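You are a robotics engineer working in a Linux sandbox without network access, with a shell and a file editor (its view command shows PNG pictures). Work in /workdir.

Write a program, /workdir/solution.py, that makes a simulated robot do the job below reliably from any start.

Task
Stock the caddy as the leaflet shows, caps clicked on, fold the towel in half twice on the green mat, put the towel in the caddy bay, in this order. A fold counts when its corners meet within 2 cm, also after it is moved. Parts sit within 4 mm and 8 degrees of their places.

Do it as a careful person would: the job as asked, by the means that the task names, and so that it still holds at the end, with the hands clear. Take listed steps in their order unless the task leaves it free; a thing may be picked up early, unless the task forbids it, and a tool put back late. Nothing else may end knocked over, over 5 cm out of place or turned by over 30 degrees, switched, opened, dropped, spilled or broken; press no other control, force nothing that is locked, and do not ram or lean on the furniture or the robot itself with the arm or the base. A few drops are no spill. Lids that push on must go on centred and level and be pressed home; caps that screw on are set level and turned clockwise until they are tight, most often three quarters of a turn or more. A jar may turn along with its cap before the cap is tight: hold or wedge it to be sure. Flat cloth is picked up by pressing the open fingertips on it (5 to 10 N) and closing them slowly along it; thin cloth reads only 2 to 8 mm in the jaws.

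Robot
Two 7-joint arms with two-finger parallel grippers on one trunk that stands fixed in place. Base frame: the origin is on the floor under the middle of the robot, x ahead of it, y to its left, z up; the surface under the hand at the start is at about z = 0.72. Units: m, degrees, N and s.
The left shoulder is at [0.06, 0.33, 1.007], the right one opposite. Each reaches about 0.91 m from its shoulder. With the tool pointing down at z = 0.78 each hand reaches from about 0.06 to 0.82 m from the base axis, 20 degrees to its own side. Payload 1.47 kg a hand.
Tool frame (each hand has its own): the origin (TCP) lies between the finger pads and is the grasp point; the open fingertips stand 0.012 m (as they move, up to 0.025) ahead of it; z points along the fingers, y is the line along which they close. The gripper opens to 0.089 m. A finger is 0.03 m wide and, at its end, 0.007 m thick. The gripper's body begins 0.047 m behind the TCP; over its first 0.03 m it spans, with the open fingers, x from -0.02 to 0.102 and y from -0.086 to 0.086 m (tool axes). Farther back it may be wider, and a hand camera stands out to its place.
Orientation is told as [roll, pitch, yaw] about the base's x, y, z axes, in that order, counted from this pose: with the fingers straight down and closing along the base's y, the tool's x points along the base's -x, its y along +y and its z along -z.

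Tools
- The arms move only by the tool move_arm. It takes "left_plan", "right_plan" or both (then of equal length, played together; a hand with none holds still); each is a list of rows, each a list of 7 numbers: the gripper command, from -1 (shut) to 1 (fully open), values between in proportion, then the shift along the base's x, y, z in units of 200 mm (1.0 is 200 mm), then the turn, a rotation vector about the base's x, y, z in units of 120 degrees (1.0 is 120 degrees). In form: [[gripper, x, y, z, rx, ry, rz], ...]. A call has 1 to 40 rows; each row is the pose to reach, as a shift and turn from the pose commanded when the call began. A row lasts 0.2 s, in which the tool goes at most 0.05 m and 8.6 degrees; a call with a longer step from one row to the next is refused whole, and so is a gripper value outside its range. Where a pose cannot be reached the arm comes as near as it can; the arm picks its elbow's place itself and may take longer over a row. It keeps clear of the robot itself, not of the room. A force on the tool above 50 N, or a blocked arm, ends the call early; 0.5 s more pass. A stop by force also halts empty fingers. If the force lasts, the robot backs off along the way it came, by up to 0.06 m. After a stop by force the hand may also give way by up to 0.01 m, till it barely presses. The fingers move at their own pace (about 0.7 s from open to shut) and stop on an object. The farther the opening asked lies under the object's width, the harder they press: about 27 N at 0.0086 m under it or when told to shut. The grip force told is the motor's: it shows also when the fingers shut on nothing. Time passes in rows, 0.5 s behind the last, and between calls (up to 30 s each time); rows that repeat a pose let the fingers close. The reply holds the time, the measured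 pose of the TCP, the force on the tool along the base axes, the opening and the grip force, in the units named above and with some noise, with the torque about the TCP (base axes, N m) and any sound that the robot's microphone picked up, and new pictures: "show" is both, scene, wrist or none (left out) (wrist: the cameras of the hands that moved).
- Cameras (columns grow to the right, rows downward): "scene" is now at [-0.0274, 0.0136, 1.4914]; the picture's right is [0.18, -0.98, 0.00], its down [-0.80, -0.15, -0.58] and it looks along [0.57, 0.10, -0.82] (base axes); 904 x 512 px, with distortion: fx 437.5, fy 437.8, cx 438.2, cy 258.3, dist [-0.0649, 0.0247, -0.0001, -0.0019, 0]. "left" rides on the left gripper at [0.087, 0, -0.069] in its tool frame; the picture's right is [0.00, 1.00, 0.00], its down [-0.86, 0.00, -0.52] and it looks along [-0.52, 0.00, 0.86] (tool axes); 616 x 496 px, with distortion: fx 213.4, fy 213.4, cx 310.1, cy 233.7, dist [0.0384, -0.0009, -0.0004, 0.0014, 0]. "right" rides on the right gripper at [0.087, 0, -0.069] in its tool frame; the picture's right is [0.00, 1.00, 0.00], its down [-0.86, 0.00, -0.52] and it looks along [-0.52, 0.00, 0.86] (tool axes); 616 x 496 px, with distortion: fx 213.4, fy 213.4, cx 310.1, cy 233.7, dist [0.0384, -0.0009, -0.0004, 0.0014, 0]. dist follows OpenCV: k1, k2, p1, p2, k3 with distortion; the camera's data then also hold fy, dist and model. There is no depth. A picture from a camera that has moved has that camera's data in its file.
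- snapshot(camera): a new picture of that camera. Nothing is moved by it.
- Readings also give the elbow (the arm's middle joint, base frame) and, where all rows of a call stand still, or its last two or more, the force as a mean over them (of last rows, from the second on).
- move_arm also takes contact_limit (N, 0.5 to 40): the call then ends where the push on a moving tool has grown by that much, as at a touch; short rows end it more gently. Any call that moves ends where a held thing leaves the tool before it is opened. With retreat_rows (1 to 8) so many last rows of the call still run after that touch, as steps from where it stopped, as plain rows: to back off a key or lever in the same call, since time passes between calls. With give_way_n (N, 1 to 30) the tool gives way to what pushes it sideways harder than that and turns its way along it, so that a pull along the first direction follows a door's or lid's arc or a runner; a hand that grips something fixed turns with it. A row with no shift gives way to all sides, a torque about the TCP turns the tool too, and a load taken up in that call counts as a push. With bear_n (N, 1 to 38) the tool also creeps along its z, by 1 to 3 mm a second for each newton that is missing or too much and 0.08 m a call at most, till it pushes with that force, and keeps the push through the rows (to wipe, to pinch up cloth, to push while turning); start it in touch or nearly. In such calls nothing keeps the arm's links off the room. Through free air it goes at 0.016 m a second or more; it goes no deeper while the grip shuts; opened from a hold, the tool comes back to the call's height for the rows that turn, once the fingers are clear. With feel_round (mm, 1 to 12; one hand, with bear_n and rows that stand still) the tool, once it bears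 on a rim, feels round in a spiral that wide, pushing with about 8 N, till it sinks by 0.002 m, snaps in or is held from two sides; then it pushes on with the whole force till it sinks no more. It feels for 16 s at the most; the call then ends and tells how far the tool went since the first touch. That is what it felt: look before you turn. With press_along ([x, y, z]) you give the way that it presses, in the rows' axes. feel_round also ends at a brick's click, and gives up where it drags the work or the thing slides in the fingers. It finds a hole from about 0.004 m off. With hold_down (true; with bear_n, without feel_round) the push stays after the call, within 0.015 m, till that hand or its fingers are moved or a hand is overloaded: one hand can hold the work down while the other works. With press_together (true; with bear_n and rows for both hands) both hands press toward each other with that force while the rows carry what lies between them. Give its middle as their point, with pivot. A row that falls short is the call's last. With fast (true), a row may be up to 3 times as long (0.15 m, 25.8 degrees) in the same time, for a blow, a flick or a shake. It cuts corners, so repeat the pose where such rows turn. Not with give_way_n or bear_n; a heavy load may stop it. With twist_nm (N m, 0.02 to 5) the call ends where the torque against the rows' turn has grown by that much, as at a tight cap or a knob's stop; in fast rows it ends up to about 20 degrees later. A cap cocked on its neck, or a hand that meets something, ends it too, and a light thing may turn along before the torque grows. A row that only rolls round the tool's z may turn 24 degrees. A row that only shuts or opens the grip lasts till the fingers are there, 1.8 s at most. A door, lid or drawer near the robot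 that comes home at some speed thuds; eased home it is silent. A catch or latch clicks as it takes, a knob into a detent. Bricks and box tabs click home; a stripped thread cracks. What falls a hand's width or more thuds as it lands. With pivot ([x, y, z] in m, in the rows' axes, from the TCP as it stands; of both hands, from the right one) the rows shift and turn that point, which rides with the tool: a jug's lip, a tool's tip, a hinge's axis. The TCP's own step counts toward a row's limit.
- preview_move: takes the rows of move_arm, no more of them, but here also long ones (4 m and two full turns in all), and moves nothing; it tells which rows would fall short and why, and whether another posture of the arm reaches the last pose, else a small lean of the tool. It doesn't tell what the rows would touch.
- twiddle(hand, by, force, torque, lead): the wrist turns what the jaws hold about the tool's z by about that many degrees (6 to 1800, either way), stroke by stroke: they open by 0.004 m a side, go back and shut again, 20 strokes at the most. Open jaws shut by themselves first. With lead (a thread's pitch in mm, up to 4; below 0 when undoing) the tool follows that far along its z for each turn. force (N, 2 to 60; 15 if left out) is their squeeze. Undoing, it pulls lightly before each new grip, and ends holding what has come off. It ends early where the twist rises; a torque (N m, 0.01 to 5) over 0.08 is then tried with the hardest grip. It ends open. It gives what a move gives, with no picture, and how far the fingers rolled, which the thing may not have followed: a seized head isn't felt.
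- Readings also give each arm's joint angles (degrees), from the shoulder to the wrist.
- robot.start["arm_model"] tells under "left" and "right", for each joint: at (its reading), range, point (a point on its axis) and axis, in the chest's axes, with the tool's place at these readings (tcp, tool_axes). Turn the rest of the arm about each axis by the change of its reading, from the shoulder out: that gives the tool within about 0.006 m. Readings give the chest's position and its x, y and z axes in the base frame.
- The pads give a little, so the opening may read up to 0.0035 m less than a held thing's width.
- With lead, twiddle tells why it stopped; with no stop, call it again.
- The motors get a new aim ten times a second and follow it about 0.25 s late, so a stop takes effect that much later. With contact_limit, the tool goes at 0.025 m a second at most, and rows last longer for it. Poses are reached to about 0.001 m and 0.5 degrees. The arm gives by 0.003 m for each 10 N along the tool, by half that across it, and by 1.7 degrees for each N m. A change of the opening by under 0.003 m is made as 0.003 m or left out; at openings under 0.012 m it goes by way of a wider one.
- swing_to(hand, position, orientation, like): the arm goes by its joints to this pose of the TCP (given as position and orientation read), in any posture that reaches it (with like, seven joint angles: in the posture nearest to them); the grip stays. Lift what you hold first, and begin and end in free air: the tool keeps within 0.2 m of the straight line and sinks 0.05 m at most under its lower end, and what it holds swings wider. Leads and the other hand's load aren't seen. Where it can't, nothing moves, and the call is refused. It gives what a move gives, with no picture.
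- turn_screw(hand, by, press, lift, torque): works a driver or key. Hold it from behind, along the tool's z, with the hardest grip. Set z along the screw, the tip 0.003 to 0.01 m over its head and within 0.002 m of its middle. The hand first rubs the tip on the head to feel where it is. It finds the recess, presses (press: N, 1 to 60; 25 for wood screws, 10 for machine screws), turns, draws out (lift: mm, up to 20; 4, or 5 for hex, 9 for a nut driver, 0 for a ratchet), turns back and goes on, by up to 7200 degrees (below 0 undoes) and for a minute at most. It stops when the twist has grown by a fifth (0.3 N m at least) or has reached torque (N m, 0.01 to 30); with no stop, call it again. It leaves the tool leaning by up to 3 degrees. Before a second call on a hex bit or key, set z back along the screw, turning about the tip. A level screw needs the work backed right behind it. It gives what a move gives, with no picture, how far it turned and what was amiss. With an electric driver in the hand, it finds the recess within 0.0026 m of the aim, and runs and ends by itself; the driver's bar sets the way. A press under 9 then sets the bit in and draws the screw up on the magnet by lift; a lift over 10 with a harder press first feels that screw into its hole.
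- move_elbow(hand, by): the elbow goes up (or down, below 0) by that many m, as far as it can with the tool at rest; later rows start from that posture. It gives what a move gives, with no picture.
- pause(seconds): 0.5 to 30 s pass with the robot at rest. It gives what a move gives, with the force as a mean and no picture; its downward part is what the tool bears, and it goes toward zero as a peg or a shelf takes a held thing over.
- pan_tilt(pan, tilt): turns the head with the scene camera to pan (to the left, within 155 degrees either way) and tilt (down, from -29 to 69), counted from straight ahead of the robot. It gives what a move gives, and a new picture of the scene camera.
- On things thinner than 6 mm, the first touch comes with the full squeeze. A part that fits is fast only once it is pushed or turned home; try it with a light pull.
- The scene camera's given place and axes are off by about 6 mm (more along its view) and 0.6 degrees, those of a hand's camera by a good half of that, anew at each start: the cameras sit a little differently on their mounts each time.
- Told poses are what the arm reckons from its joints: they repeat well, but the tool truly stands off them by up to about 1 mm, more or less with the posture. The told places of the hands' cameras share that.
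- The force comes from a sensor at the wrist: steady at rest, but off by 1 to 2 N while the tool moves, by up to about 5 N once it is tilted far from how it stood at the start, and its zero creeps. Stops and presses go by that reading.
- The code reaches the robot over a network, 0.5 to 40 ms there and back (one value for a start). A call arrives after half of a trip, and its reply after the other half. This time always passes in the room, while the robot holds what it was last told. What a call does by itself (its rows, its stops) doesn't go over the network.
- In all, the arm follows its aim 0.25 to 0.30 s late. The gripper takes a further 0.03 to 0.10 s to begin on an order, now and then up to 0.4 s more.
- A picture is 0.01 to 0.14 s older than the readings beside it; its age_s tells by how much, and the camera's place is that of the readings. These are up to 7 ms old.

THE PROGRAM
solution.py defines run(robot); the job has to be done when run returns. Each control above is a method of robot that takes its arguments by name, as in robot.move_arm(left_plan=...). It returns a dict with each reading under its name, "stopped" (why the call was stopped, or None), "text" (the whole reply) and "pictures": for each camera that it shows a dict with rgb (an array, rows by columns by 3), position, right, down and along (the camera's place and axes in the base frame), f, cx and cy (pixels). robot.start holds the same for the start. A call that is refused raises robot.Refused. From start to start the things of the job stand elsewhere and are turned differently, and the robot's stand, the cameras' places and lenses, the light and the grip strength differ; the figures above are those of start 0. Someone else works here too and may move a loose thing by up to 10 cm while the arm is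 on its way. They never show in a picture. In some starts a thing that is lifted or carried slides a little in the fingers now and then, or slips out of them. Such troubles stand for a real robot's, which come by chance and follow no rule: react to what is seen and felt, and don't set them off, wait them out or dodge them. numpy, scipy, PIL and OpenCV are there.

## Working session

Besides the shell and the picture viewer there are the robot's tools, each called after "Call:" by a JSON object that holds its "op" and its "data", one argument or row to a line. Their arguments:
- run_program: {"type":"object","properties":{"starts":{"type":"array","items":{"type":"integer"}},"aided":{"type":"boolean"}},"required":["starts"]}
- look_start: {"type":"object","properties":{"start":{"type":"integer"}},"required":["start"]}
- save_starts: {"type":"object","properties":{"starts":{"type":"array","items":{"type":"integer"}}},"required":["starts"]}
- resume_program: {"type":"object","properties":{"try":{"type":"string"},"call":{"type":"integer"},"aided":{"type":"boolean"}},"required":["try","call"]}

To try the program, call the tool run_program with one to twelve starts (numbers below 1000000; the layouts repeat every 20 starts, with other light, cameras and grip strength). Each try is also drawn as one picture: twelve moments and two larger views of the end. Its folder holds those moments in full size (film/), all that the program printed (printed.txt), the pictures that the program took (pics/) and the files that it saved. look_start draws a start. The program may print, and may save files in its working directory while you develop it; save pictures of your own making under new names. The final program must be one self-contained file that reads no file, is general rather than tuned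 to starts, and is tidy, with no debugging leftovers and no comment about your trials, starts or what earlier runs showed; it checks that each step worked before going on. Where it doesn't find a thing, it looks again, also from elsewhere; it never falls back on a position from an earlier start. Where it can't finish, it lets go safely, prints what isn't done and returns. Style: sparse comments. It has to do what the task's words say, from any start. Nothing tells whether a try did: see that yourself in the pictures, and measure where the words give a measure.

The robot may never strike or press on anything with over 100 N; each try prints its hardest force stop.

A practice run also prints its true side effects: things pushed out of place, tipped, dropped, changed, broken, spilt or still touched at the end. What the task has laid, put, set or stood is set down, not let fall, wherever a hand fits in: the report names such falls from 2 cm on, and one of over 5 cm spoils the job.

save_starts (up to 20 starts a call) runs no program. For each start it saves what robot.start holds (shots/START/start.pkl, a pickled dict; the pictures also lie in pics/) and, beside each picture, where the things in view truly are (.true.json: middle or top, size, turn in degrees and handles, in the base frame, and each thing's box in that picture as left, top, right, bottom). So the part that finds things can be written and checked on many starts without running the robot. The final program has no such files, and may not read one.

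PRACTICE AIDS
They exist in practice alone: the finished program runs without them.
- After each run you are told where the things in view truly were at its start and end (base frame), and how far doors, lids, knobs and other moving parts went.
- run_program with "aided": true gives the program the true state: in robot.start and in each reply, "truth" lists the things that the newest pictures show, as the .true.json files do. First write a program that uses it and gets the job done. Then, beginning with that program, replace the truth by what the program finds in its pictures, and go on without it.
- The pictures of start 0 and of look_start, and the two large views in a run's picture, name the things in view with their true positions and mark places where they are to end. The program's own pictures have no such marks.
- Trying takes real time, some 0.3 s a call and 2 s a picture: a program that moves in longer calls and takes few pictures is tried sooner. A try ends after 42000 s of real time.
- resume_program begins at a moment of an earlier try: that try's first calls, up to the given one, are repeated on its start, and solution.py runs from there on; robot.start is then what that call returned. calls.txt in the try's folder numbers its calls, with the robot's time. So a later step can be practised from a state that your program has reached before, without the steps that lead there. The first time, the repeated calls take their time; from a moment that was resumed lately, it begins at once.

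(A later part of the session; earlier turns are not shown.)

```bash
cd /workdir && cat src/50_cloth.py src/60_towel.py
```

```text
# ---------------------------------------------------------------- fingertip moves

TIP = 0.025
FINGER = 0.015


def gentle(poses):
    return all(np.linalg.norm(b[0] - a[0]) < 0.048 and (b[1] * a[1].inv()).magnitude() < math.radians(8.2)
               for a, b in zip(poses, poses[1:]))


class Hands:
    """Moves of the fingertips. A stance is (tip, nose, pitch, roll): the compass direction of the hand's camera
    side, how far the fingers point that way, and how far to the left of it. The hands lean further where their
    reach needs it."""

    def __init__(self, arms):
        self.arms = arms
        self.bearing, self.parked = {}, set()

    def tip(self, hand):
        pos, rot = self.arms.aim[hand]
        return pos - rot.apply(UP) * TIP

    def pose(self, hand, tip, nose, pitch, roll=0):
        rot = lean(roll, nose + 90) * attitude(nose + 180, pitch)
        return self.eased(hand, tip + rot.apply(UP) * TIP, rot)

    def eased(self, hand, pos, rot):
        tip = pos - rot.apply(UP) * TIP
        home, axis = self.arms.chain[hand].shoulder - tip, rot.apply(UP)
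        far = np.linalg.norm(home)
        least, most = np.arccos(np.clip((far ** 2 + 0.27 ** 2 - np.array([0.3, 0.695]) ** 2) / (2 * far * 0.27), -1, 0.97))
        angle = math.acos(axis @ home / far)
        rot = Rot.from_rotvec(unit(np.cross(home, axis)) * (np.clip(angle, least, most) - angle)) * rot
        return tip + rot.apply(UP) * TIP, rot

    def enter(self, hand, tip, nose, pitch=0):
        arrived = self.arms.swing(hand, *self.pose(hand, np.array(tip, float), nose, pitch))
        if arrived:
            self.bearing[hand] = (nose, pitch, 0)
            self.parked.discard(hand)
        return arrived

    def park(self, hand):
        if hand not in self.parked and self.enter(hand, [0.3, SIDES[hand] * 0.55, 1.03], 0):
            self.parked.add(hand)
        return hand in self.parked

    def go(self, ways, step=0.04, gap=None, **options):
        """Follow ways {hand: [stance, ...]} of equal length together; a stance may be cut short."""
        arms = self.arms
        rows = {h: [(*arms.aim[h], None)] for h in ways}
        last = {h: (self.tip(h), *self.bearing[h]) for h in ways}
        for goals in zip(*ways.values()):
            goals = {h: (np.array(goal[0], float), *goal[1:], *last[h][len(goal):]) for h, goal in zip(ways, goals)}
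            least = max(math.ceil(np.linalg.norm(goals[h][0] - last[h][0]) / step - 1e-6) for h in ways) or 1
            for count in range(least, least + 60):
                legs = {h: [self.pose(h, *(a + (b - a) * t for a, b in zip(last[h], goals[h])))
                            for t in np.arange(1, count + 1) / count] for h in ways}
                if all(gentle(legs[h]) and gentle([self.pose(h, *last[h]), legs[h][0]]) for h in ways):
                    break
            for h in ways:
                if not gentle([rows[h][-1], legs[h][0]]):
                    legs[h] = arms.line(h, *legs[h][0], start=rows[h][-1]) + legs[h][1:]
                rows[h] += [(*leg[:2], arms.gap[h] if gap is None else gap) for leg in legs[h]]
            last = goals
        self.bearing.update({h: last[h][1:] for h in ways})
        return arms.play({h: rows[h][1:] for h in ways}, **options)


# ---------------------------------------------------------------- the towel

LONG, SHORT = 0.36, 0.3
HOLDS = 0.0012
HIGH = 0.98
PITCH = 25
HEM = 0.045
# Compass directions that suit the arms' reach: of the towel drawn out, its diagonal, its length when spread, the first crease.
TRAIL, DIAGONAL, SPREAD, CREASE = 42, 105, -15, 120
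# How two hands stand on a line from the right to the left one: each nose's turn from that line, and the pitch.
FACING = ((-180, PITCH), (0, PITCH))
HANGING = ((-180, 0), (0, 0))
AHEAD = ((-135, PITCH), (-45, PITCH))
IN_LINE = ((0, 0), (0, 45))
APART = ((0, -15), (0, 20))
IN_BAY = ((0, -25), (0, 0))


def over(point, height, nose, pitch, roll=0):
    """The stance that has the fingers' lowest corners at a height over the mat."""
    return at(point, MAT + height + FINGER * abs(toward(pitch)[1])), nose, pitch, roll


def pair(middle, height, line, span, form, roll=0):
    return {hand: over(middle + side * toward(line) * span / 2, height, line + turn, pitch, roll)
            for (hand, side), (turn, pitch) in zip(SIDES.items(), form)}


class Towel:
    def __init__(self, arms, hands, caddy, bodies):
        self.arms, self.hands, self.caddy, self.bodies = arms, hands, caddy, bodies
        self.mat, self.holding, self.folds = None, set(), 0

    def go(self, ways, **options):
        arms, hands = self.arms, self.hands
        hands.go(ways, **options)
        if any(arms.opening(hand) < HOLDS for hand in self.holding):
            raise Missed('the towel slipped out')
        if 'contact_limit' not in options and any(np.linalg.norm(hands.tip(h) - way[-1][0]) > 0.015 for h, way in ways.items()):
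            raise Missed('a hand did not get there')

    def both(self, stances, **options):
        self.go({hand: [stance[hand] for stance in stances] for hand in HANDS}, **options)

    def enter(self, stances):
        for hand, (tip, nose, pitch, _) in stances.items():
            if not self.hands.enter(hand, at(tip, HIGH), nose, pitch):
                raise Missed('a hand did not get there')

    def held(self):
        """The middle, direction and length of the line between the fingertips."""
        left, right = (self.hands.tip(hand)[:2] for hand in HANDS)
        return (left + right) / 2, heading(left - right), np.linalg.norm(left - right)

    def withdraw(self, which=HANDS):
        hands = self.hands
        busy = [hand for hand in which if hand not in hands.parked]
        if busy:
            hands.go({hand: [(at(hands.tip(hand), max(HIGH, hands.tip(hand)[2])),)] for hand in busy})
        for hand in busy[::-1] * 2:
            hands.park(hand)

    def survey(self):
        """Find the mat, and learn from its edges how the cameras are mounted."""
        arms, hands = self.arms, self.hands
        for turn in (0, 20, -20):
            if turn:
                arms.robot.pan_tilt(pan=10 + turn, tilt=55)
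            views = {'scene': [arms.look('scene')]}
            rough = spot_mat(views['scene'][0])
            if rough:
                break
        else:
            raise Failed('the mat was not found')
        for hand, side in SIDES.items():
            stances = [(at(rough.world(uv), z), side * nose, 0) for uv, z, nose in (
                ((-0.13, 0.1 * side - 0.04), HIGH, -50), ((-0.1, -0.06), 0.92, 30), ((-0.06, 0.05 * side - 0.02), HIGH, 100))]
            if hands.enter(hand, *stances[0]):
                views[hand] = [arms.look(hand)]
                for stance in stances[1:]:
                    hands.go({hand: [stance]})
                    views[hand].append(arms.look(hand))
            self.withdraw()
        self.mat, fixes = fit_mat(views, rough)
        arms.fix.update(fixes)
        log('mat', self.mat.xy.round(4), round(self.mat.yaw, 2), (self.mat.half * 2).round(4), {k: v.round(4).tolist() for k, v in fixes.items()})

    def outline(self):
        return towel_in(self.arms.look('scene'), self.mat.world([0, -0.12]), (0.3, 0.36), 0.002)

    def unmoved(self, outline):
        """Make sure that no mat shows where the towel was."""
        view = self.arms.look('scene')
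        shift = 0.008 * np.array([toward(angle) for angle in range(0, 360, 90)])
        bare = (view.sample(green_map(view), lifted(outline.points[::7, None] + shift, MAT)) > 0.5).all(1)
        if bare.mean() > 0.01:
            raise Missed('the towel was moved')

    def pinch(self, stances, gap, anchor=np.zeros(2)):
        """Pinch up the cloth under the stances; with an anchor direction, the finger on that side stands still."""
        arms = self.arms
        press = {'bear_n': 5.5, 'press_along': [0, 0, -1]}
        self.go({hand: [stance] for hand, stance in stances.items()}, gap=gap, step=0.02)
        arms.play({hand: [(*arms.aim[hand], gap)] * 5 for hand in stances}, **press)
        arms.play({hand: [(arms.aim[hand][0] + at(anchor * (gap - rest) / 2, 0), arms.aim[hand][1], rest)
                          for rest in np.linspace(gap, 0.015, 10)[1:]] for hand in stances}, **press)
        arms.play({hand: [(arms.aim[hand][0] + 0.005 * UP, arms.aim[hand][1], rest) for rest in (0.015, 0.015, 0)]
                   for hand in stances})
        self.hands.go({hand: [(self.hands.tip(hand) + 0.02 * UP,)] for hand in stances}, step=0.015)
        self.holding |= {hand for hand in stances if arms.opening(hand) >= HOLDS}
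        log('   pinch', arms.reply['time_s'], {h: arms.opening(h) for h in stances})
        return self.holding >= set(stances)

    def let_go(self, which, gap=0.04):
        """Open, and draw the fingers back along the pinched ridge."""
        hands = self.hands
        self.holding -= set(which)
        self.arms.play({hand: [(*self.arms.aim[hand], gap)] for hand in which})
        hands.go({hand: [(hands.tip(hand) + at(-back * toward(hands.bearing[hand][0]), up),)
                         for back, up in ((0.015, 0.012), (0.03, 0.07))] for hand in which}, step=0.02)

    def put_down(self):
        """Lay on the mat whatever the hands still hold."""
        hands = self.hands
        self.holding = {hand for hand in self.holding if self.arms.opening(hand) >= HOLDS}
        self.withdraw([hand for hand in HANDS if hand not in self.holding])
        if self.holding:
            tips = {hand: hands.tip(hand) for hand in self.holding}
            middle = np.mean(list(tips.values()), 0)
            shift = self.mat.world(np.clip(self.mat.local(middle[:2]), -0.13, 0.13)) - middle[:2]
            if np.linalg.norm(shift) > 0.03:
                hands.go({hand: [(at(tip, 1.05),), (at(tip[:2] + shift, 1.05),)] for hand, tip in tips.items()})
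            for z, options in ((min(middle[2], MAT + 0.08), {}), (MAT + 0.025, {'contact_limit': 6})):
                hands.go({hand: [(at(hands.tip(hand), z),)] for hand in tips}, **options)
            self.let_go(list(tips))

    # Spreading

    def stance_at(self, hand, tip, height, inset=0.02, skew=0):
        point, inward = tip
        outward = heading(point - self.arms.chain[hand].shoulder[:2])
        nose = outward + np.clip(wrap(inward + skew - outward), -135, 135)
        return over(point + inset * toward(inward + skew / 3) + FINGER * toward(nose), height, nose, PITCH)

    def scoop(self, hand, tip, skew=0):
        """Pinch a tip of the towel, (point, direction of the cloth), after a close look."""
        if hand in self.hands.parked:
            point, *bearing = self.stance_at(hand, tip, 0)
            self.enter({hand: (point + [0, 0.1 * SIDES[hand], 0], *bearing)})
        self.go({hand: [self.stance_at(hand, tip, 0.12, 0, skew)]}, gap=0.06)
        for inset in (0.02, 0.025, 0.03):
            self.go({hand: [self.stance_at(hand, tip, 0.05, 0, skew)]}, gap=0.06)
            seen = towel_in(self.arms.look(hand), tip[0], 0.045, 0.001).tip(tip[1] + skew)
            log('  scoop', hand, seen[0].round(3), round(seen[1]), 'from', tip[0].round(3), round(tip[1]), nearest(seen[0]))
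            if np.linalg.norm(seen[0] - tip[0]) > 0.04:
                raise Missed('the towel is not where it was')
            self.go({hand: [self.stance_at(hand, seen, 0.04, inset, skew)]})
            if self.pinch({hand: self.stance_at(hand, seen, 0.004, inset, skew)}, 0.06):
                return
        raise Missed('the fingers caught no cloth')

    def loose_tip(self, outline):
        """The sharpest tip of the heap that the left hand has room to take."""
        def cost(tip):
            pos, rot = self.hands.pose('left', *self.stance_at('left', tip, 0.01))
            room = room_for(pos + np.vstack(hand_points(0.06)) @ tool_axes(rot).T, self.bodies, self.caddy)
            return abs(outline.angle(tip[0]) - 80) + 0.2 * abs(wrap(tip[1])) + 1000 * (room < 0.015)

        return min((outline.tip(inward) for inward in range(-120, 121, 15)), key=cost)

    def trail(self):
        """Let the towel hang from the left hand, and draw it out on the mat; returns the tip that hung lowest."""
        hands = self.hands
        start, way = self.mat.world([-0.225, -0.2]), toward(TRAIL)
        self.go({'left': [(at(hands.tip('left'), HIGH), hands.bearing['left'][0], 0), over(start, 0.47, -120, 0)]})
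        corners(self.arms)
        self.go({'left': [over(start + s * way, height, -120, 0) for s, height in ((0.04, 0.42), (0.4, 0.17), (0.53, 0.025))]}, step=0.03)
        return towel_in(self.arms.look('scene'), start + 0.2 * way, 0.25, 0.002).tip(TRAIL)

    def stretch(self, middle, height, line, most, form, limit):
        """Draw the hands apart until the cloth between them is taut; returns the span that leaves it just slack."""
        self.both([pair(middle, height, line, most, form)], step=0.005, contact_limit=limit)
        log('   span', round(self.held()[2], 3), [self.arms.opening(h) for h in HANDS])
        return self.held()[2] - 0.002 * limit

    def opposite_corners(self, outline):
        """Take two opposite corners: the tip that hangs lowest is a corner, and from that one the opposite corner."""
        tip = self.loose_tip(outline)
        for turn in range(4):
            self.scoop('left', tip)
            tip = self.trail()
            log('  tail', round(np.linalg.norm(tip[0] - self.hands.tip('left')[:2]), 3), round(tip[1]), nearest(tip[0]))
            if turn and np.linalg.norm(tip[0] - self.hands.tip('left')[:2]) > 0.38:
                return self.scoop('right', tip)
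            self.let_go(['left'])
            self.go({'left': [(at(self.hands.tip('left'), MAT + 0.16),)]})
        raise Missed('no corner of the towel came free')

    def short_edge(self):
        """Lay the towel down folded along its diagonal, and move one hand to the free corner that lies on top."""
        end, way = self.mat.world([0.04, 0.04]), toward(DIAGONAL - 90)
        middle, line, span = self.held()
        span = min(span, 0.38)
        self.both([pair(middle, 0.17, line, span, HANGING), pair(end - 0.26 * way, 0.28, DIAGONAL, span, HANGING)])
        span = self.stretch(end - 0.26 * way, 0.28, DIAGONAL, 0.46, HANGING, 3)
        self.both([pair(end - s * way, height, DIAGONAL, span, HANGING) for s, height in
                   ((0.28, 0.24), (0.24, 0.2), (0.14, 0.15), (0.06, 0.09), (0, 0.018))], step=0.03)
        view = self.arms.look('scene')
        outline = towel_in(view, end - 0.17 * way, 0.13, 0.002)
        tips = {hand: outline.tip(DIAGONAL - 90 + 25 * side) for hand, side in SIDES.items()}
        middle = (tips['left'][0] + tips['right'][0]) / 2 + 0.05 * way
        seams = {hand: seam(view, middle, heading(self.hands.tip(hand)[:2] - tips[hand][0])) for hand in HANDS}
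        tip = tips['right' if seams['right'] > 0.9 * seams['left'] else 'left']
        hand = max(HANDS, key=lambda hand: np.linalg.norm(self.hands.tip(hand)[:2] - tip[0]))
        log('  seams', {h: round(1000 * float(v)) for h, v in seams.items()}, hand, [nearest(t[0]) for t in tips.values()])
        self.let_go([hand])
        self.scoop(hand, tip, -30 * SIDES[hand])

    def lay_out(self):
        """Let the towel hang from the ends of a short edge, and lay it out toward the robot."""
        end, way = self.mat.world([-0.165, 0.045]), toward(SPREAD)
        middle, line, span = self.held()
        span = min(span, 0.24)
        self.both([pair(middle + 0.06 * way, 0.17, line, span, AHEAD), pair(end + 0.31 * way, 0.38, SPREAD + 90, span, AHEAD)], step=0.03)
        span = self.stretch(end + 0.31 * way, 0.38, SPREAD + 90, 0.35, AHEAD, 1.5)
        corners(self.arms)
        self.both([pair(end + s * way, height, SPREAD + 90, span, AHEAD) for s, height in
                   ((0.34, 0.34), (0.32, 0.295), (0.24, 0.235), (0.14, 0.155), (0.04, 0.06), (0, 0.01))], step=0.03)
        self.let_go(HANDS, 0.03)

    # Folding

    def fold_once(self, quad):
        """Pinch the middles of the long edges, so that the halves hang together, and lay them down."""
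        left, right = (corner + unit(near - corner) * LONG / 2 for corner, near in zip(quad.front, quad.back))
        middle, line, span = (left + right) / 2, heading(left - right), np.linalg.norm(left - right) - 0.014 - 2 * FINGER
        self.enter(pair(middle, 0, line, span + 0.06, FACING))
        self.both([pair(middle, 0.04, line, span, FACING)], gap=0.05)
        self.unmoved(quad.outline)
        if not self.pinch(pair(middle, 0.004, line, span, FACING), 0.05):
            raise Missed('the fingers caught no cloth')
        way = toward(CREASE + 90)
        start = self.mat.world([-0.06, -0.005]) - 0.11 * way
        self.both([pair(middle, 0.115, line, span, FACING), pair(start - 0.015 * way, 0.2, CREASE, span, FACING)], step=0.03)
        span = self.stretch(start - 0.015 * way, 0.2, CREASE, SHORT, FACING, 1.5)
        corners(self.arms)
        self.both([pair(start + s * way, height, CREASE, span, FACING) for s, height in
                   ((0, 0.154), (0.03, 0.129), (0.165, 0.019), (0.175, 0.007))], step=0.02)
        self.let_go(HANDS, 0.022)

    def hem(self, quad, form, roll):
        """Gather the back edge with both hands, all layers together, leaving the rest as it lies."""
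        edge = quad.back[::-1]
        line = heading(edge[0] - edge[1])
        way = toward(line + 90)
        left, right = (end - side * toward(line) * (0.012 + FINGER * toward(pitch)[0])
                       for end, side, (_, pitch) in zip(edge, SIDES.values(), form))
        middle, span = (left + right) / 2 + (HEM - 0.03) * way, np.linalg.norm(left - right)
        self.enter(pair(middle, 0, line, span + 0.1, form))
        self.both([pair(middle, 0.04, line, span, form, roll)], gap=0.06)
        self.unmoved(quad.outline)
        if not self.pinch(pair(middle, 0.004, line, span, form, roll), 0.06, way):
            raise Missed('the fingers caught no cloth')

    def comb(self, middle, height, line, span, form, way):
        """Open, and stroke the gathered edge flat."""
        self.holding = set()
        self.arms.play({hand: [(*self.arms.aim[hand], 0.04)] for hand in HANDS})
        self.both([pair(middle + s * way, height + up, line, span, form) for s, up in ((0, 0.004), (0.08, 0))], step=0.01)
        self.both([pair(middle + 0.08 * way, height + 0.04, line, span, form)])

    def pat(self, middle, line, span, form):
        arms = self.arms
        self.both([pair(middle, height, line, span, form) for height in (0.06, 0.015)], gap=0, step=0.02)
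        arms.play({hand: [(*arms.aim[hand], 0)] * 12 for hand in HANDS}, bear_n=18, press_along=[0, 0, -1])
        self.both([pair(middle, 0.06, line, span, form)], step=0.02)

    def fold_twice(self, quad):
        """Lay one end of the strip over onto the other."""
        edge, goal = quad.back[::-1], quad.front[::-1]
        self.hem(quad, IN_LINE, 5)
        middle, line, span = self.held()
        turned = heading(goal[0] - goal[1])
        way = toward(turned + 90)
        end = goal.mean(0) + (middle - edge.mean(0)) @ toward(line) * toward(turned) - (HEM + 0.007) * way
        radius = np.linalg.norm(end - middle) / 2
        self.both([pair(middle + (end - middle) * (1 - toward(angle)[0]) / 2, 0.015 + 0.85 * radius * toward(angle)[1],
                        line + (turned - line) * angle / 180, span, IN_LINE) for angle in range(30, 180, 20)], step=0.02)
        spread_of(self.arms, 'placed', 'right')
        self.comb(end, 0.015, turned, span, IN_LINE, way)
        spread_of(self.arms, 'combed', 'right')
        self.pat(goal.mean(0) - 0.016 * way, turned, span + 0.015, IN_LINE)

    def carry(self, quad):
        """Take the folded towel by its crease and lay it in the bay, the same side up."""
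        self.hem(quad, APART, 10)
        middle, line, span = self.held()
        bay = self.caddy.world(BAY)
        across = (self.caddy.yaw + 90) % 180
        way = toward(across - 90)
        self.both([pair(middle + s * toward(line + 90), height, line, span, APART) for s, height in ((0.03, 0.1), (0.05, 0.2))]
                  + [pair(bay - 0.085 * way + s * toward(across), height, across, span, IN_BAY) for s, height in ((0.1, 0.2), (0, 0.17))], step=0.03)
        spread_of(self.arms, 'hang')
        self.both([pair(bay + s * way, height, across, span, IN_BAY) for s, height in
                   ((-0.1, 0.135), (-0.075, 0.112), (-0.03, 0.07), (0.005, 0.03), (0.025, 0.02))], step=0.015)
        spread_of(self.arms, 'laid', 'right')
        self.holding = set()
        self.arms.play({hand: [(*self.arms.aim[hand], 0.03)] for hand in HANDS})
        self.both([pair(bay + s * way, height, across, span, IN_BAY) for s, height in ((0.028, 0.035), (0.025, 0.07))], step=0.015)
        spread_of(self.arms, 'combed', 'right')
        self.both([pair(bay, 0.26, across, span + 0.04, IN_BAY)])

    def advance(self):
        """Do what the towel needs next; True once it is in the bay."""
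        outline = self.outline()
        strip, flat = outline.quad(CREASE, 0.004 * self.folds), outline.quad(SPREAD, 0)
        log('STEP', self.arms.reply['time_s'], 'folds', self.folds)
        folded(self.folds)
        if self.folds == 2 and strip.fits((0.135, 0.17), (0.16, 0.205)):
            self.carry(strip)
            return True
        if self.folds == 1 and strip.fits((0.265, 0.32), (0.16, 0.2)):
            self.fold_twice(strip)
            self.folds = 2
            return False
        self.folds = 0
        if flat.fits((0.305, 0.38), (0.25, 0.315), 0.05, 0.035) and flat.sides[3] > 0.28:
            self.fold_once(flat)
            self.folds = 1
            return False
        self.opposite_corners(outline)
        self.short_edge()
        self.lay_out()
        return False

    def stow(self):
        self.survey()
        for _ in range(ROUNDS):
            try:
                if self.advance():
                    return self.withdraw()
            except (Missed, self.arms.robot.Refused) as reason:
                print(f'Looking again: {reason}.')
                log('MISSED', self.arms.reply['time_s'], reason)
                self.put_down()
            self.withdraw()
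        raise Failed('the towel could not be folded and laid in the bay')


ROUNDS = 9
```

```bash
cd /workdir && cat dev/f2.py dev/res.py dev/e39.py dev/e38.py dev/e35.py
```

```text
def reach_of(gap):
    return 0.0255 - 0.05 + math.sqrt(0.05 ** 2 - ((gap - 0.02) / 2) ** 2)
PRESS = {'press_along': [0, 0, -1]}
def probe(T, point, nose, tag, force=4, hand='left'):
    a = T.arms
    T.go({hand: [over(point, 0.03, nose, 0)]}, gap=0)
    T.go({hand: [over(point, 0.009, nose, 0)]}, step=0.012)
    a.play({hand: [(*a.aim[hand], 0)] * 10}, bear_n=force, **PRESS)
    pos, rot = a.pose(hand)
    log('  probe', tag, 'z %.1f' % (1000 * ((pos - rot.apply(UP) * TIP)[2] - MAT)), 'F', a.force(hand)[2])
    T.hands.go({hand: [over(point, 0.03, nose, 0)]})
def true_quad(T):
    quad = T.outline().quad(CREASE, 0.004); c = own(); folded(1)
    K = [c[np.argsort(np.linalg.norm(c[:, :2] - quad.corners[k], axis=1))[:2], :2].mean(0) for k in (2, 3)]
    quad.corners[2], quad.corners[3] = K
    return Quad(quad.corners, quad.outline)
def loads(a, tag, line):
    log('   ', tag, [(h[0], 'z %.1f' % (1000 * (a.pose(h)[0] - a.pose(h)[1].apply(UP) * reach_of(a.opening(h)))[2] - 1000 * MAT), 'F', float(a.force(h)[2]),
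                      'M %.2f' % (np.array(a.reply[h + '_moment'])[:2] @ toward(line)), a.opening(h)) for h in HANDS])
def pin_hem(T, quad, depth, insets, steps, force=8, form=IN_LINE, outside=0.012):
    """steps: how much higher the inner finger stands than the outer one, per hand"""
    a, H = T.arms, T.hands
    edge = quad.back[::-1]; line = heading(edge[0] - edge[1]); way = toward(line + 90); gap = depth + outside
    feet = {h: end - side * toward(line) * (inset + FINGER * toward(pitch)[0]) + depth * way
            for (h, side), end, inset, (_, pitch) in zip(SIDES.items(), edge, insets, form)}
    def stance(h, g, height):
        turn, pitch = form[HANDS.index(h)]; step = steps[HANDS.index(h)]
        return over(feet[h] - g / 2 * way, height, line + turn, pitch, math.degrees(math.atan2(step, g + 0.007)))
    T.enter({h: (stance(h, gap, 0)[0] + at(SIDES[h] * 0.05 * toward(line), 0), *stance(h, gap, 0)[1:]) for h in HANDS})
    T.go({h: [stance(h, gap, 0.04)] for h in HANDS}, gap=gap)
    T.go({h: [stance(h, gap, 0.001)] for h in HANDS}, step=0.02)
    a.play({h: [(*a.aim[h], gap)] * 7 for h in HANDS}, bear_n=force, **PRESS)
    loads(a, 'borne', line)
    rows = {}
    for h in HANDS:
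        base = H.pose(h, *stance(h, gap, 0)); gaps = np.linspace(gap, 0.015, 12)
        rows[h] = []
        for g, late in zip([*gaps[1:], gaps[-1]], gaps):
            pos, rot = H.pose(h, *stance(h, g, 0))
            rows[h].append((a.aim[h][0] + pos - base[0], rot * base[1].inv() * a.aim[h][1], late))
    a.play(rows, bear_n=force, **PRESS)
    loads(a, 'closed', line)
    a.play({h: [(a.aim[h][0] + 0.005 * UP, a.aim[h][1], rest) for rest in (0.015, 0.015, 0)] for h in HANDS})
    H.go({h: [(H.tip(h) + 0.02 * UP,)] for h in HANDS}, step=0.015)
    T.holding = set(HANDS)
def lay_over(T, quad, short, height=0.85, last=0.015):
    edge, goal = quad.back[::-1], quad.front[::-1]
    middle, line, span = T.held()
    turned = heading(goal[0] - goal[1]); way = toward(turned + 90)
    end = goal[0] + (middle - edge[0]) @ toward(line) * toward(turned) - short * way
    radius = np.linalg.norm(end - middle) / 2
    T.both([pair(middle + (end - middle) * (1 - toward(angle)[0]) / 2, 0.015 + height * radius * toward(angle)[1],
                 line + (turned - line) * angle / 180, span, IN_LINE) for angle in range(30, 180, 20)] + [pair(end, last, turned, span, IN_LINE)], step=0.02)
    return end, turned, span, way
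def jog(T, middle, line, span, way, into, roll=0, height=0.001):
    T.both([pair(middle + 0.06 * way, 0.05, line, span, IN_LINE, roll)], gap=0)
    T.both([pair(middle + 0.06 * way, height, line, span, IN_LINE, roll)], step=0.02)
    T.both([pair(middle + (0.007 - into) * way, height, line, span, IN_LINE, roll)], step=0.006)
    rel(T.arms, 'jogging', 'left', line + 90)
    T.both([pair(middle + s * way, h, line, span, IN_LINE, roll) for s, h in ((0.025, height + 0.002), (0.03, 0.06))], step=0.02)

def uncurl(T, edge, line, span, way, gap=0.05, close=0.02, back=0.01):
    a = T.arms
    middle = edge - (back + gap / 2) * way
    T.both([pair(middle, 0.05, line, span, IN_LINE)], gap=gap)
    T.both([pair(middle, 0.002, line, span, IN_LINE)], step=0.02)
    a.play({h: [(*a.aim[h], gap)] * 5 for h in HANDS}, bear_n=6, **PRESS)
    loads(a, 'borne', line)
    for gaps in (np.linspace(gap, gap - close, 6), np.linspace(gap - close, gap, 6)):
        a.play({h: [(a.aim[h][0] + at((g - gaps[0]) / 2 * way, 0), a.aim[h][1], late) for g, late in zip([*gaps[1:], gaps[-1]], gaps)] for h in HANDS}, bear_n=6, **PRESS)
        rel(a, 'pinched', 'right', line + 90)
    T.hands.go({h: [(T.hands.tip(h) + 0.05 * UP,)] for h in HANDS}, step=0.02)
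def to_bay(T):
    a = T.arms
    middle, line, span = T.held()
    bay = T.caddy.world(BAY); across = (T.caddy.yaw + 90) % 180; way = toward(across - 90)
    T.both([pair(middle + s * toward(line + 90), height, line, span, APART) for s, height in ((0.03, 0.1), (0.05, 0.2))]
           + [pair(bay - 0.085 * way + s * toward(across), height, across, span, IN_BAY) for s, height in ((0.1, 0.2), (0, 0.17))], step=0.03)
    rel(a, 'hang', 'scene', across + 90)
    T.both([pair(bay + s * way, height, across, span, IN_BAY) for s, height in
            ((-0.1, 0.135), (-0.075, 0.112), (-0.03, 0.07), (0.005, 0.03), (0.025, 0.02))], step=0.015)
    rel(a, 'laid', 'right', across + 90)
    T.holding = set()
    a.play({hand: [(*a.aim[hand], 0.03)] for hand in HANDS})
    T.both([pair(bay + s * way, height, across, span, IN_BAY) for s, height in ((0.028, 0.035), (0.025, 0.07))], step=0.015)
    rel(a, 'released', 'right', across + 90)
    T.both([pair(bay, 0.26, across, span + 0.04, IN_BAY)])

RES = {502.1: ([0.5604, 0.2497, -0.1443, 0.4599, 0.3998], [0.6442, -0.1692, 1.902], {'left': [0.0009, -0.0021, 0.0005, 0.0052, 0.0026, -0.004], 'right': [-0.0007, 0.0012, 0.0053, 0.0055, 0.0054, -0.0041], 'scene': [-0.0007, -0.0063, 0.0027, -0.0004, -0.0038, 0.0024]}),
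       504.5: ([0.6094, 0.1496, 0.0384, 0.4591, 0.3992], [0.7016, -0.3037, 2.5645], {'left': [-0.0014, -0.0026, -0.0007, -0.0046, -0.0102, 0.0074], 'right': [0.001, -0.0008, 0.003, -0.004, 0.0004, 0.0023], 'scene': [0.0015, 0.0003, -0.0066, 0.0059, -0.0064, -0.0016]}),
       479.0: ([0.5601, 0.2492, -0.2475, 0.4571, 0.3975], [0.6379, -0.1643, 2.258], {'left': [0.002, -0.0014, 0.0024, 0.0019, 0.0046, 0.0025], 'right': [0.003, -0.0021, 0.0023, 0.0027, 0.0103, -0.0049], 'scene': [-0.0067, -0.0063, 0.012, 0.0114, -0.0096, -0.0074]}),
       606.6: ([0.5597, 0.1995, -0.4284, 0.4599, 0.3998], [0.6467, -0.2066, -1.8425], {'left': [0.0003, -0.0008, 0.0022, 0.0001, -0.0014, -0.0035], 'right': [0.0027, 0.001, 0.0, 0.0012, -0.0005, -0.0049], 'scene': [0.0009, 0.0042, -0.0065, 0.0075, -0.0149, -0.0168]}),
       480.3: ([0.6086, 0.3007, 0.0012, 0.4575, 0.3985], [0.7119, -0.1067, 0.4819], {'left': [0.0027, -0.0028, 0.0001, 0.0017, 0.0025, -0.0024], 'right': [0.0032, -0.0027, 0.0041, 0.0034, -0.0072, 0.0034], 'scene': [-0.0001, -0.0034, 0.0051, 0.002, -0.0045, -0.0113]})}
def resume_towel(robot, key=None):
    a = resumed(robot); H = hands_resumed(a); H.parked = set() if key else set(HANDS)
    mat, caddy, fix = RES[key or min(RES, key=lambda t: abs(t - robot.start['time_s']))]
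    a.fix.update({k: np.array(v) for k, v in fix.items()})
    caddy = Caddy(*caddy)
    T = Towel(a, H, caddy, stocked(caddy)); T.mat = Mat(*mat); T.folds = 1
    return a, H, T
def guarded(f):
    def run(robot):
        try: f(robot)
        except Exception:
            log(traceback.format_exc()); print('CRASH')
    return run
def rel(a, tag, cam='scene', axis=CREASE):
    """true corners relative to the lowest one, along the strip / across it / up, in mm"""
    a.look(cam); c = own()
    d = c - c[c[:, 2].argmin()]; order = np.argsort(c[:, 2])
    r = np.c_[d[:, :2] @ turn2(axis), d[:, 2]] * 1000; D = 1000 * np.linalg.norm(c[:, None] - c[None], axis=2)
    log(f"{tag:10s} t{a.reply['time_s']}", c[order[0]].round(3), {int(k): r[k].round().astype(int).tolist() for k in order[1:]}, 'max %.0f' % D.max(), 'top', TRUE['towel']['top_z'], 'o', a.opening('left'), a.opening('right'))
    return c

@guarded
def run(robot):
    a, H, T = resume_towel(robot, 502.1)
    middle, line, span = T.held(); way = toward(line + 90); ax = line + 90
    H.bearing = {h: (line, f[1], 0) for h, f in zip(HANDS, IN_LINE)}
    c = rel(a, 'combed', 'right', ax)
    edge = middle + (c[0, :2] - middle) @ way * way
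    uncurl(T, edge + 0.013 * toward(line), line, span + 0.026, way, back=0.006)
    rel(a, 'uncurled', 'right', ax)
    T.withdraw()
    quad = T.outline().quad(CREASE, 0.008); log(quad.corners.round(3).tolist())
    pin_hem(T, quad, 0.056, (0.012, 0.012), (0.004, 0.004), form=APART)
    rel(a, 'hem', 'right', ax)
    to_bay(T)

@guarded
def run(robot):
    a, H, T = resume_towel(robot)
    quad = true_quad(T); ax = heading(quad.corners[3] - quad.corners[2])
    pin_hem(T, quad, 0.056, (0.03, 0.012), (0.0018, 0.004))
    rel(a, 'hem', 'right', ax)
    end, line, span, way = lay_over(T, quad, 0.056)
    rel(a, 'placed', 'right', ax)
    T.comb(end, 0.015, line, span, IN_LINE, way)
    rel(a, 'combed', 'right', ax)
    uncurl(T, end + 0.056 * way + 0.013 * toward(line), line, span + 0.026, way)
    rel(a, 'uncurled', 'right', ax)
    T.withdraw()
    quad = T.outline().quad(CREASE, 0.008); log(quad.corners.round(3).tolist())
    pin_hem(T, quad, 0.056, (0.012, 0.012), (0.004, 0.004), form=APART)
    rel(a, 'hem', 'right', ax)
    to_bay(T)

T0 = {}
def advance(self):
    outline = self.outline()
    strip, flat = outline.quad(CREASE, 0.004 * self.folds), outline.quad(SPREAD, 0)
    log('STEP', self.arms.reply['time_s'], 'folds', self.folds)
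    STATES.append(dict(t=self.arms.reply['time_s'], mat=[*self.mat.xy, self.mat.yaw, *(2 * self.mat.half)], caddy=[*self.caddy.xy, self.caddy.yaw],
                       fix={k: v.tolist() for k, v in self.arms.fix.items()}, folds=self.folds))
    pickle.dump(STATES, open('states.pkl', 'wb'))
    folded(self.folds)
    spent = self.arms.reply['time_s'] - T0.setdefault('t', self.arms.reply['time_s'])
    if spent > 400: raise Failed('time')
    if self.folds == 2 and strip.fits((0.12, 0.19), (0.15, 0.22), .06, .04):
        self.carry(strip)
        return True
    if self.folds == 1 and strip.fits((0.25, 0.33), (0.15, 0.215), .05, .035):
        self.fold_twice(strip)
        self.folds = 2
        return False
    self.folds = 0
    if flat.fits((0.305, 0.38), (0.25, 0.315), 0.05, 0.035) and flat.sides[3] > 0.28:
        self.fold_once(flat)
        self.folds = 1
        return False
    if spent > 200: raise Failed('time')
    self.opposite_corners(outline)
    self.short_edge()
    self.lay_out()
    return False
Towel.advance = advance

def run(robot):
    a = Arms(robot); H = Hands(a)
    H.park('left')
    S = Stocker(a, H)
    try:
        S.stock()
    except Failed as e:
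        print('FAILED', e); log('FAILED', e)
    except Exception:
        log(traceback.format_exc()); print('CRASH in stock')
    log('STOCKED', a.reply['time_s'])
    a.move('right', at(a.aim['right'][0], 1.0), gap=FULL)
    H.park('right')
    try:
        if a.reply['time_s'] < 600: Towel(a, H, S.caddy, list(S.bodies.values())).stow()
    except Failed as e:
        log('FAILED', e)
    except Exception:
        log(traceback.format_exc()); print('CRASH in towel')
    a.look('scene'); log('END', a.reply['time_s']); folded(2)
```

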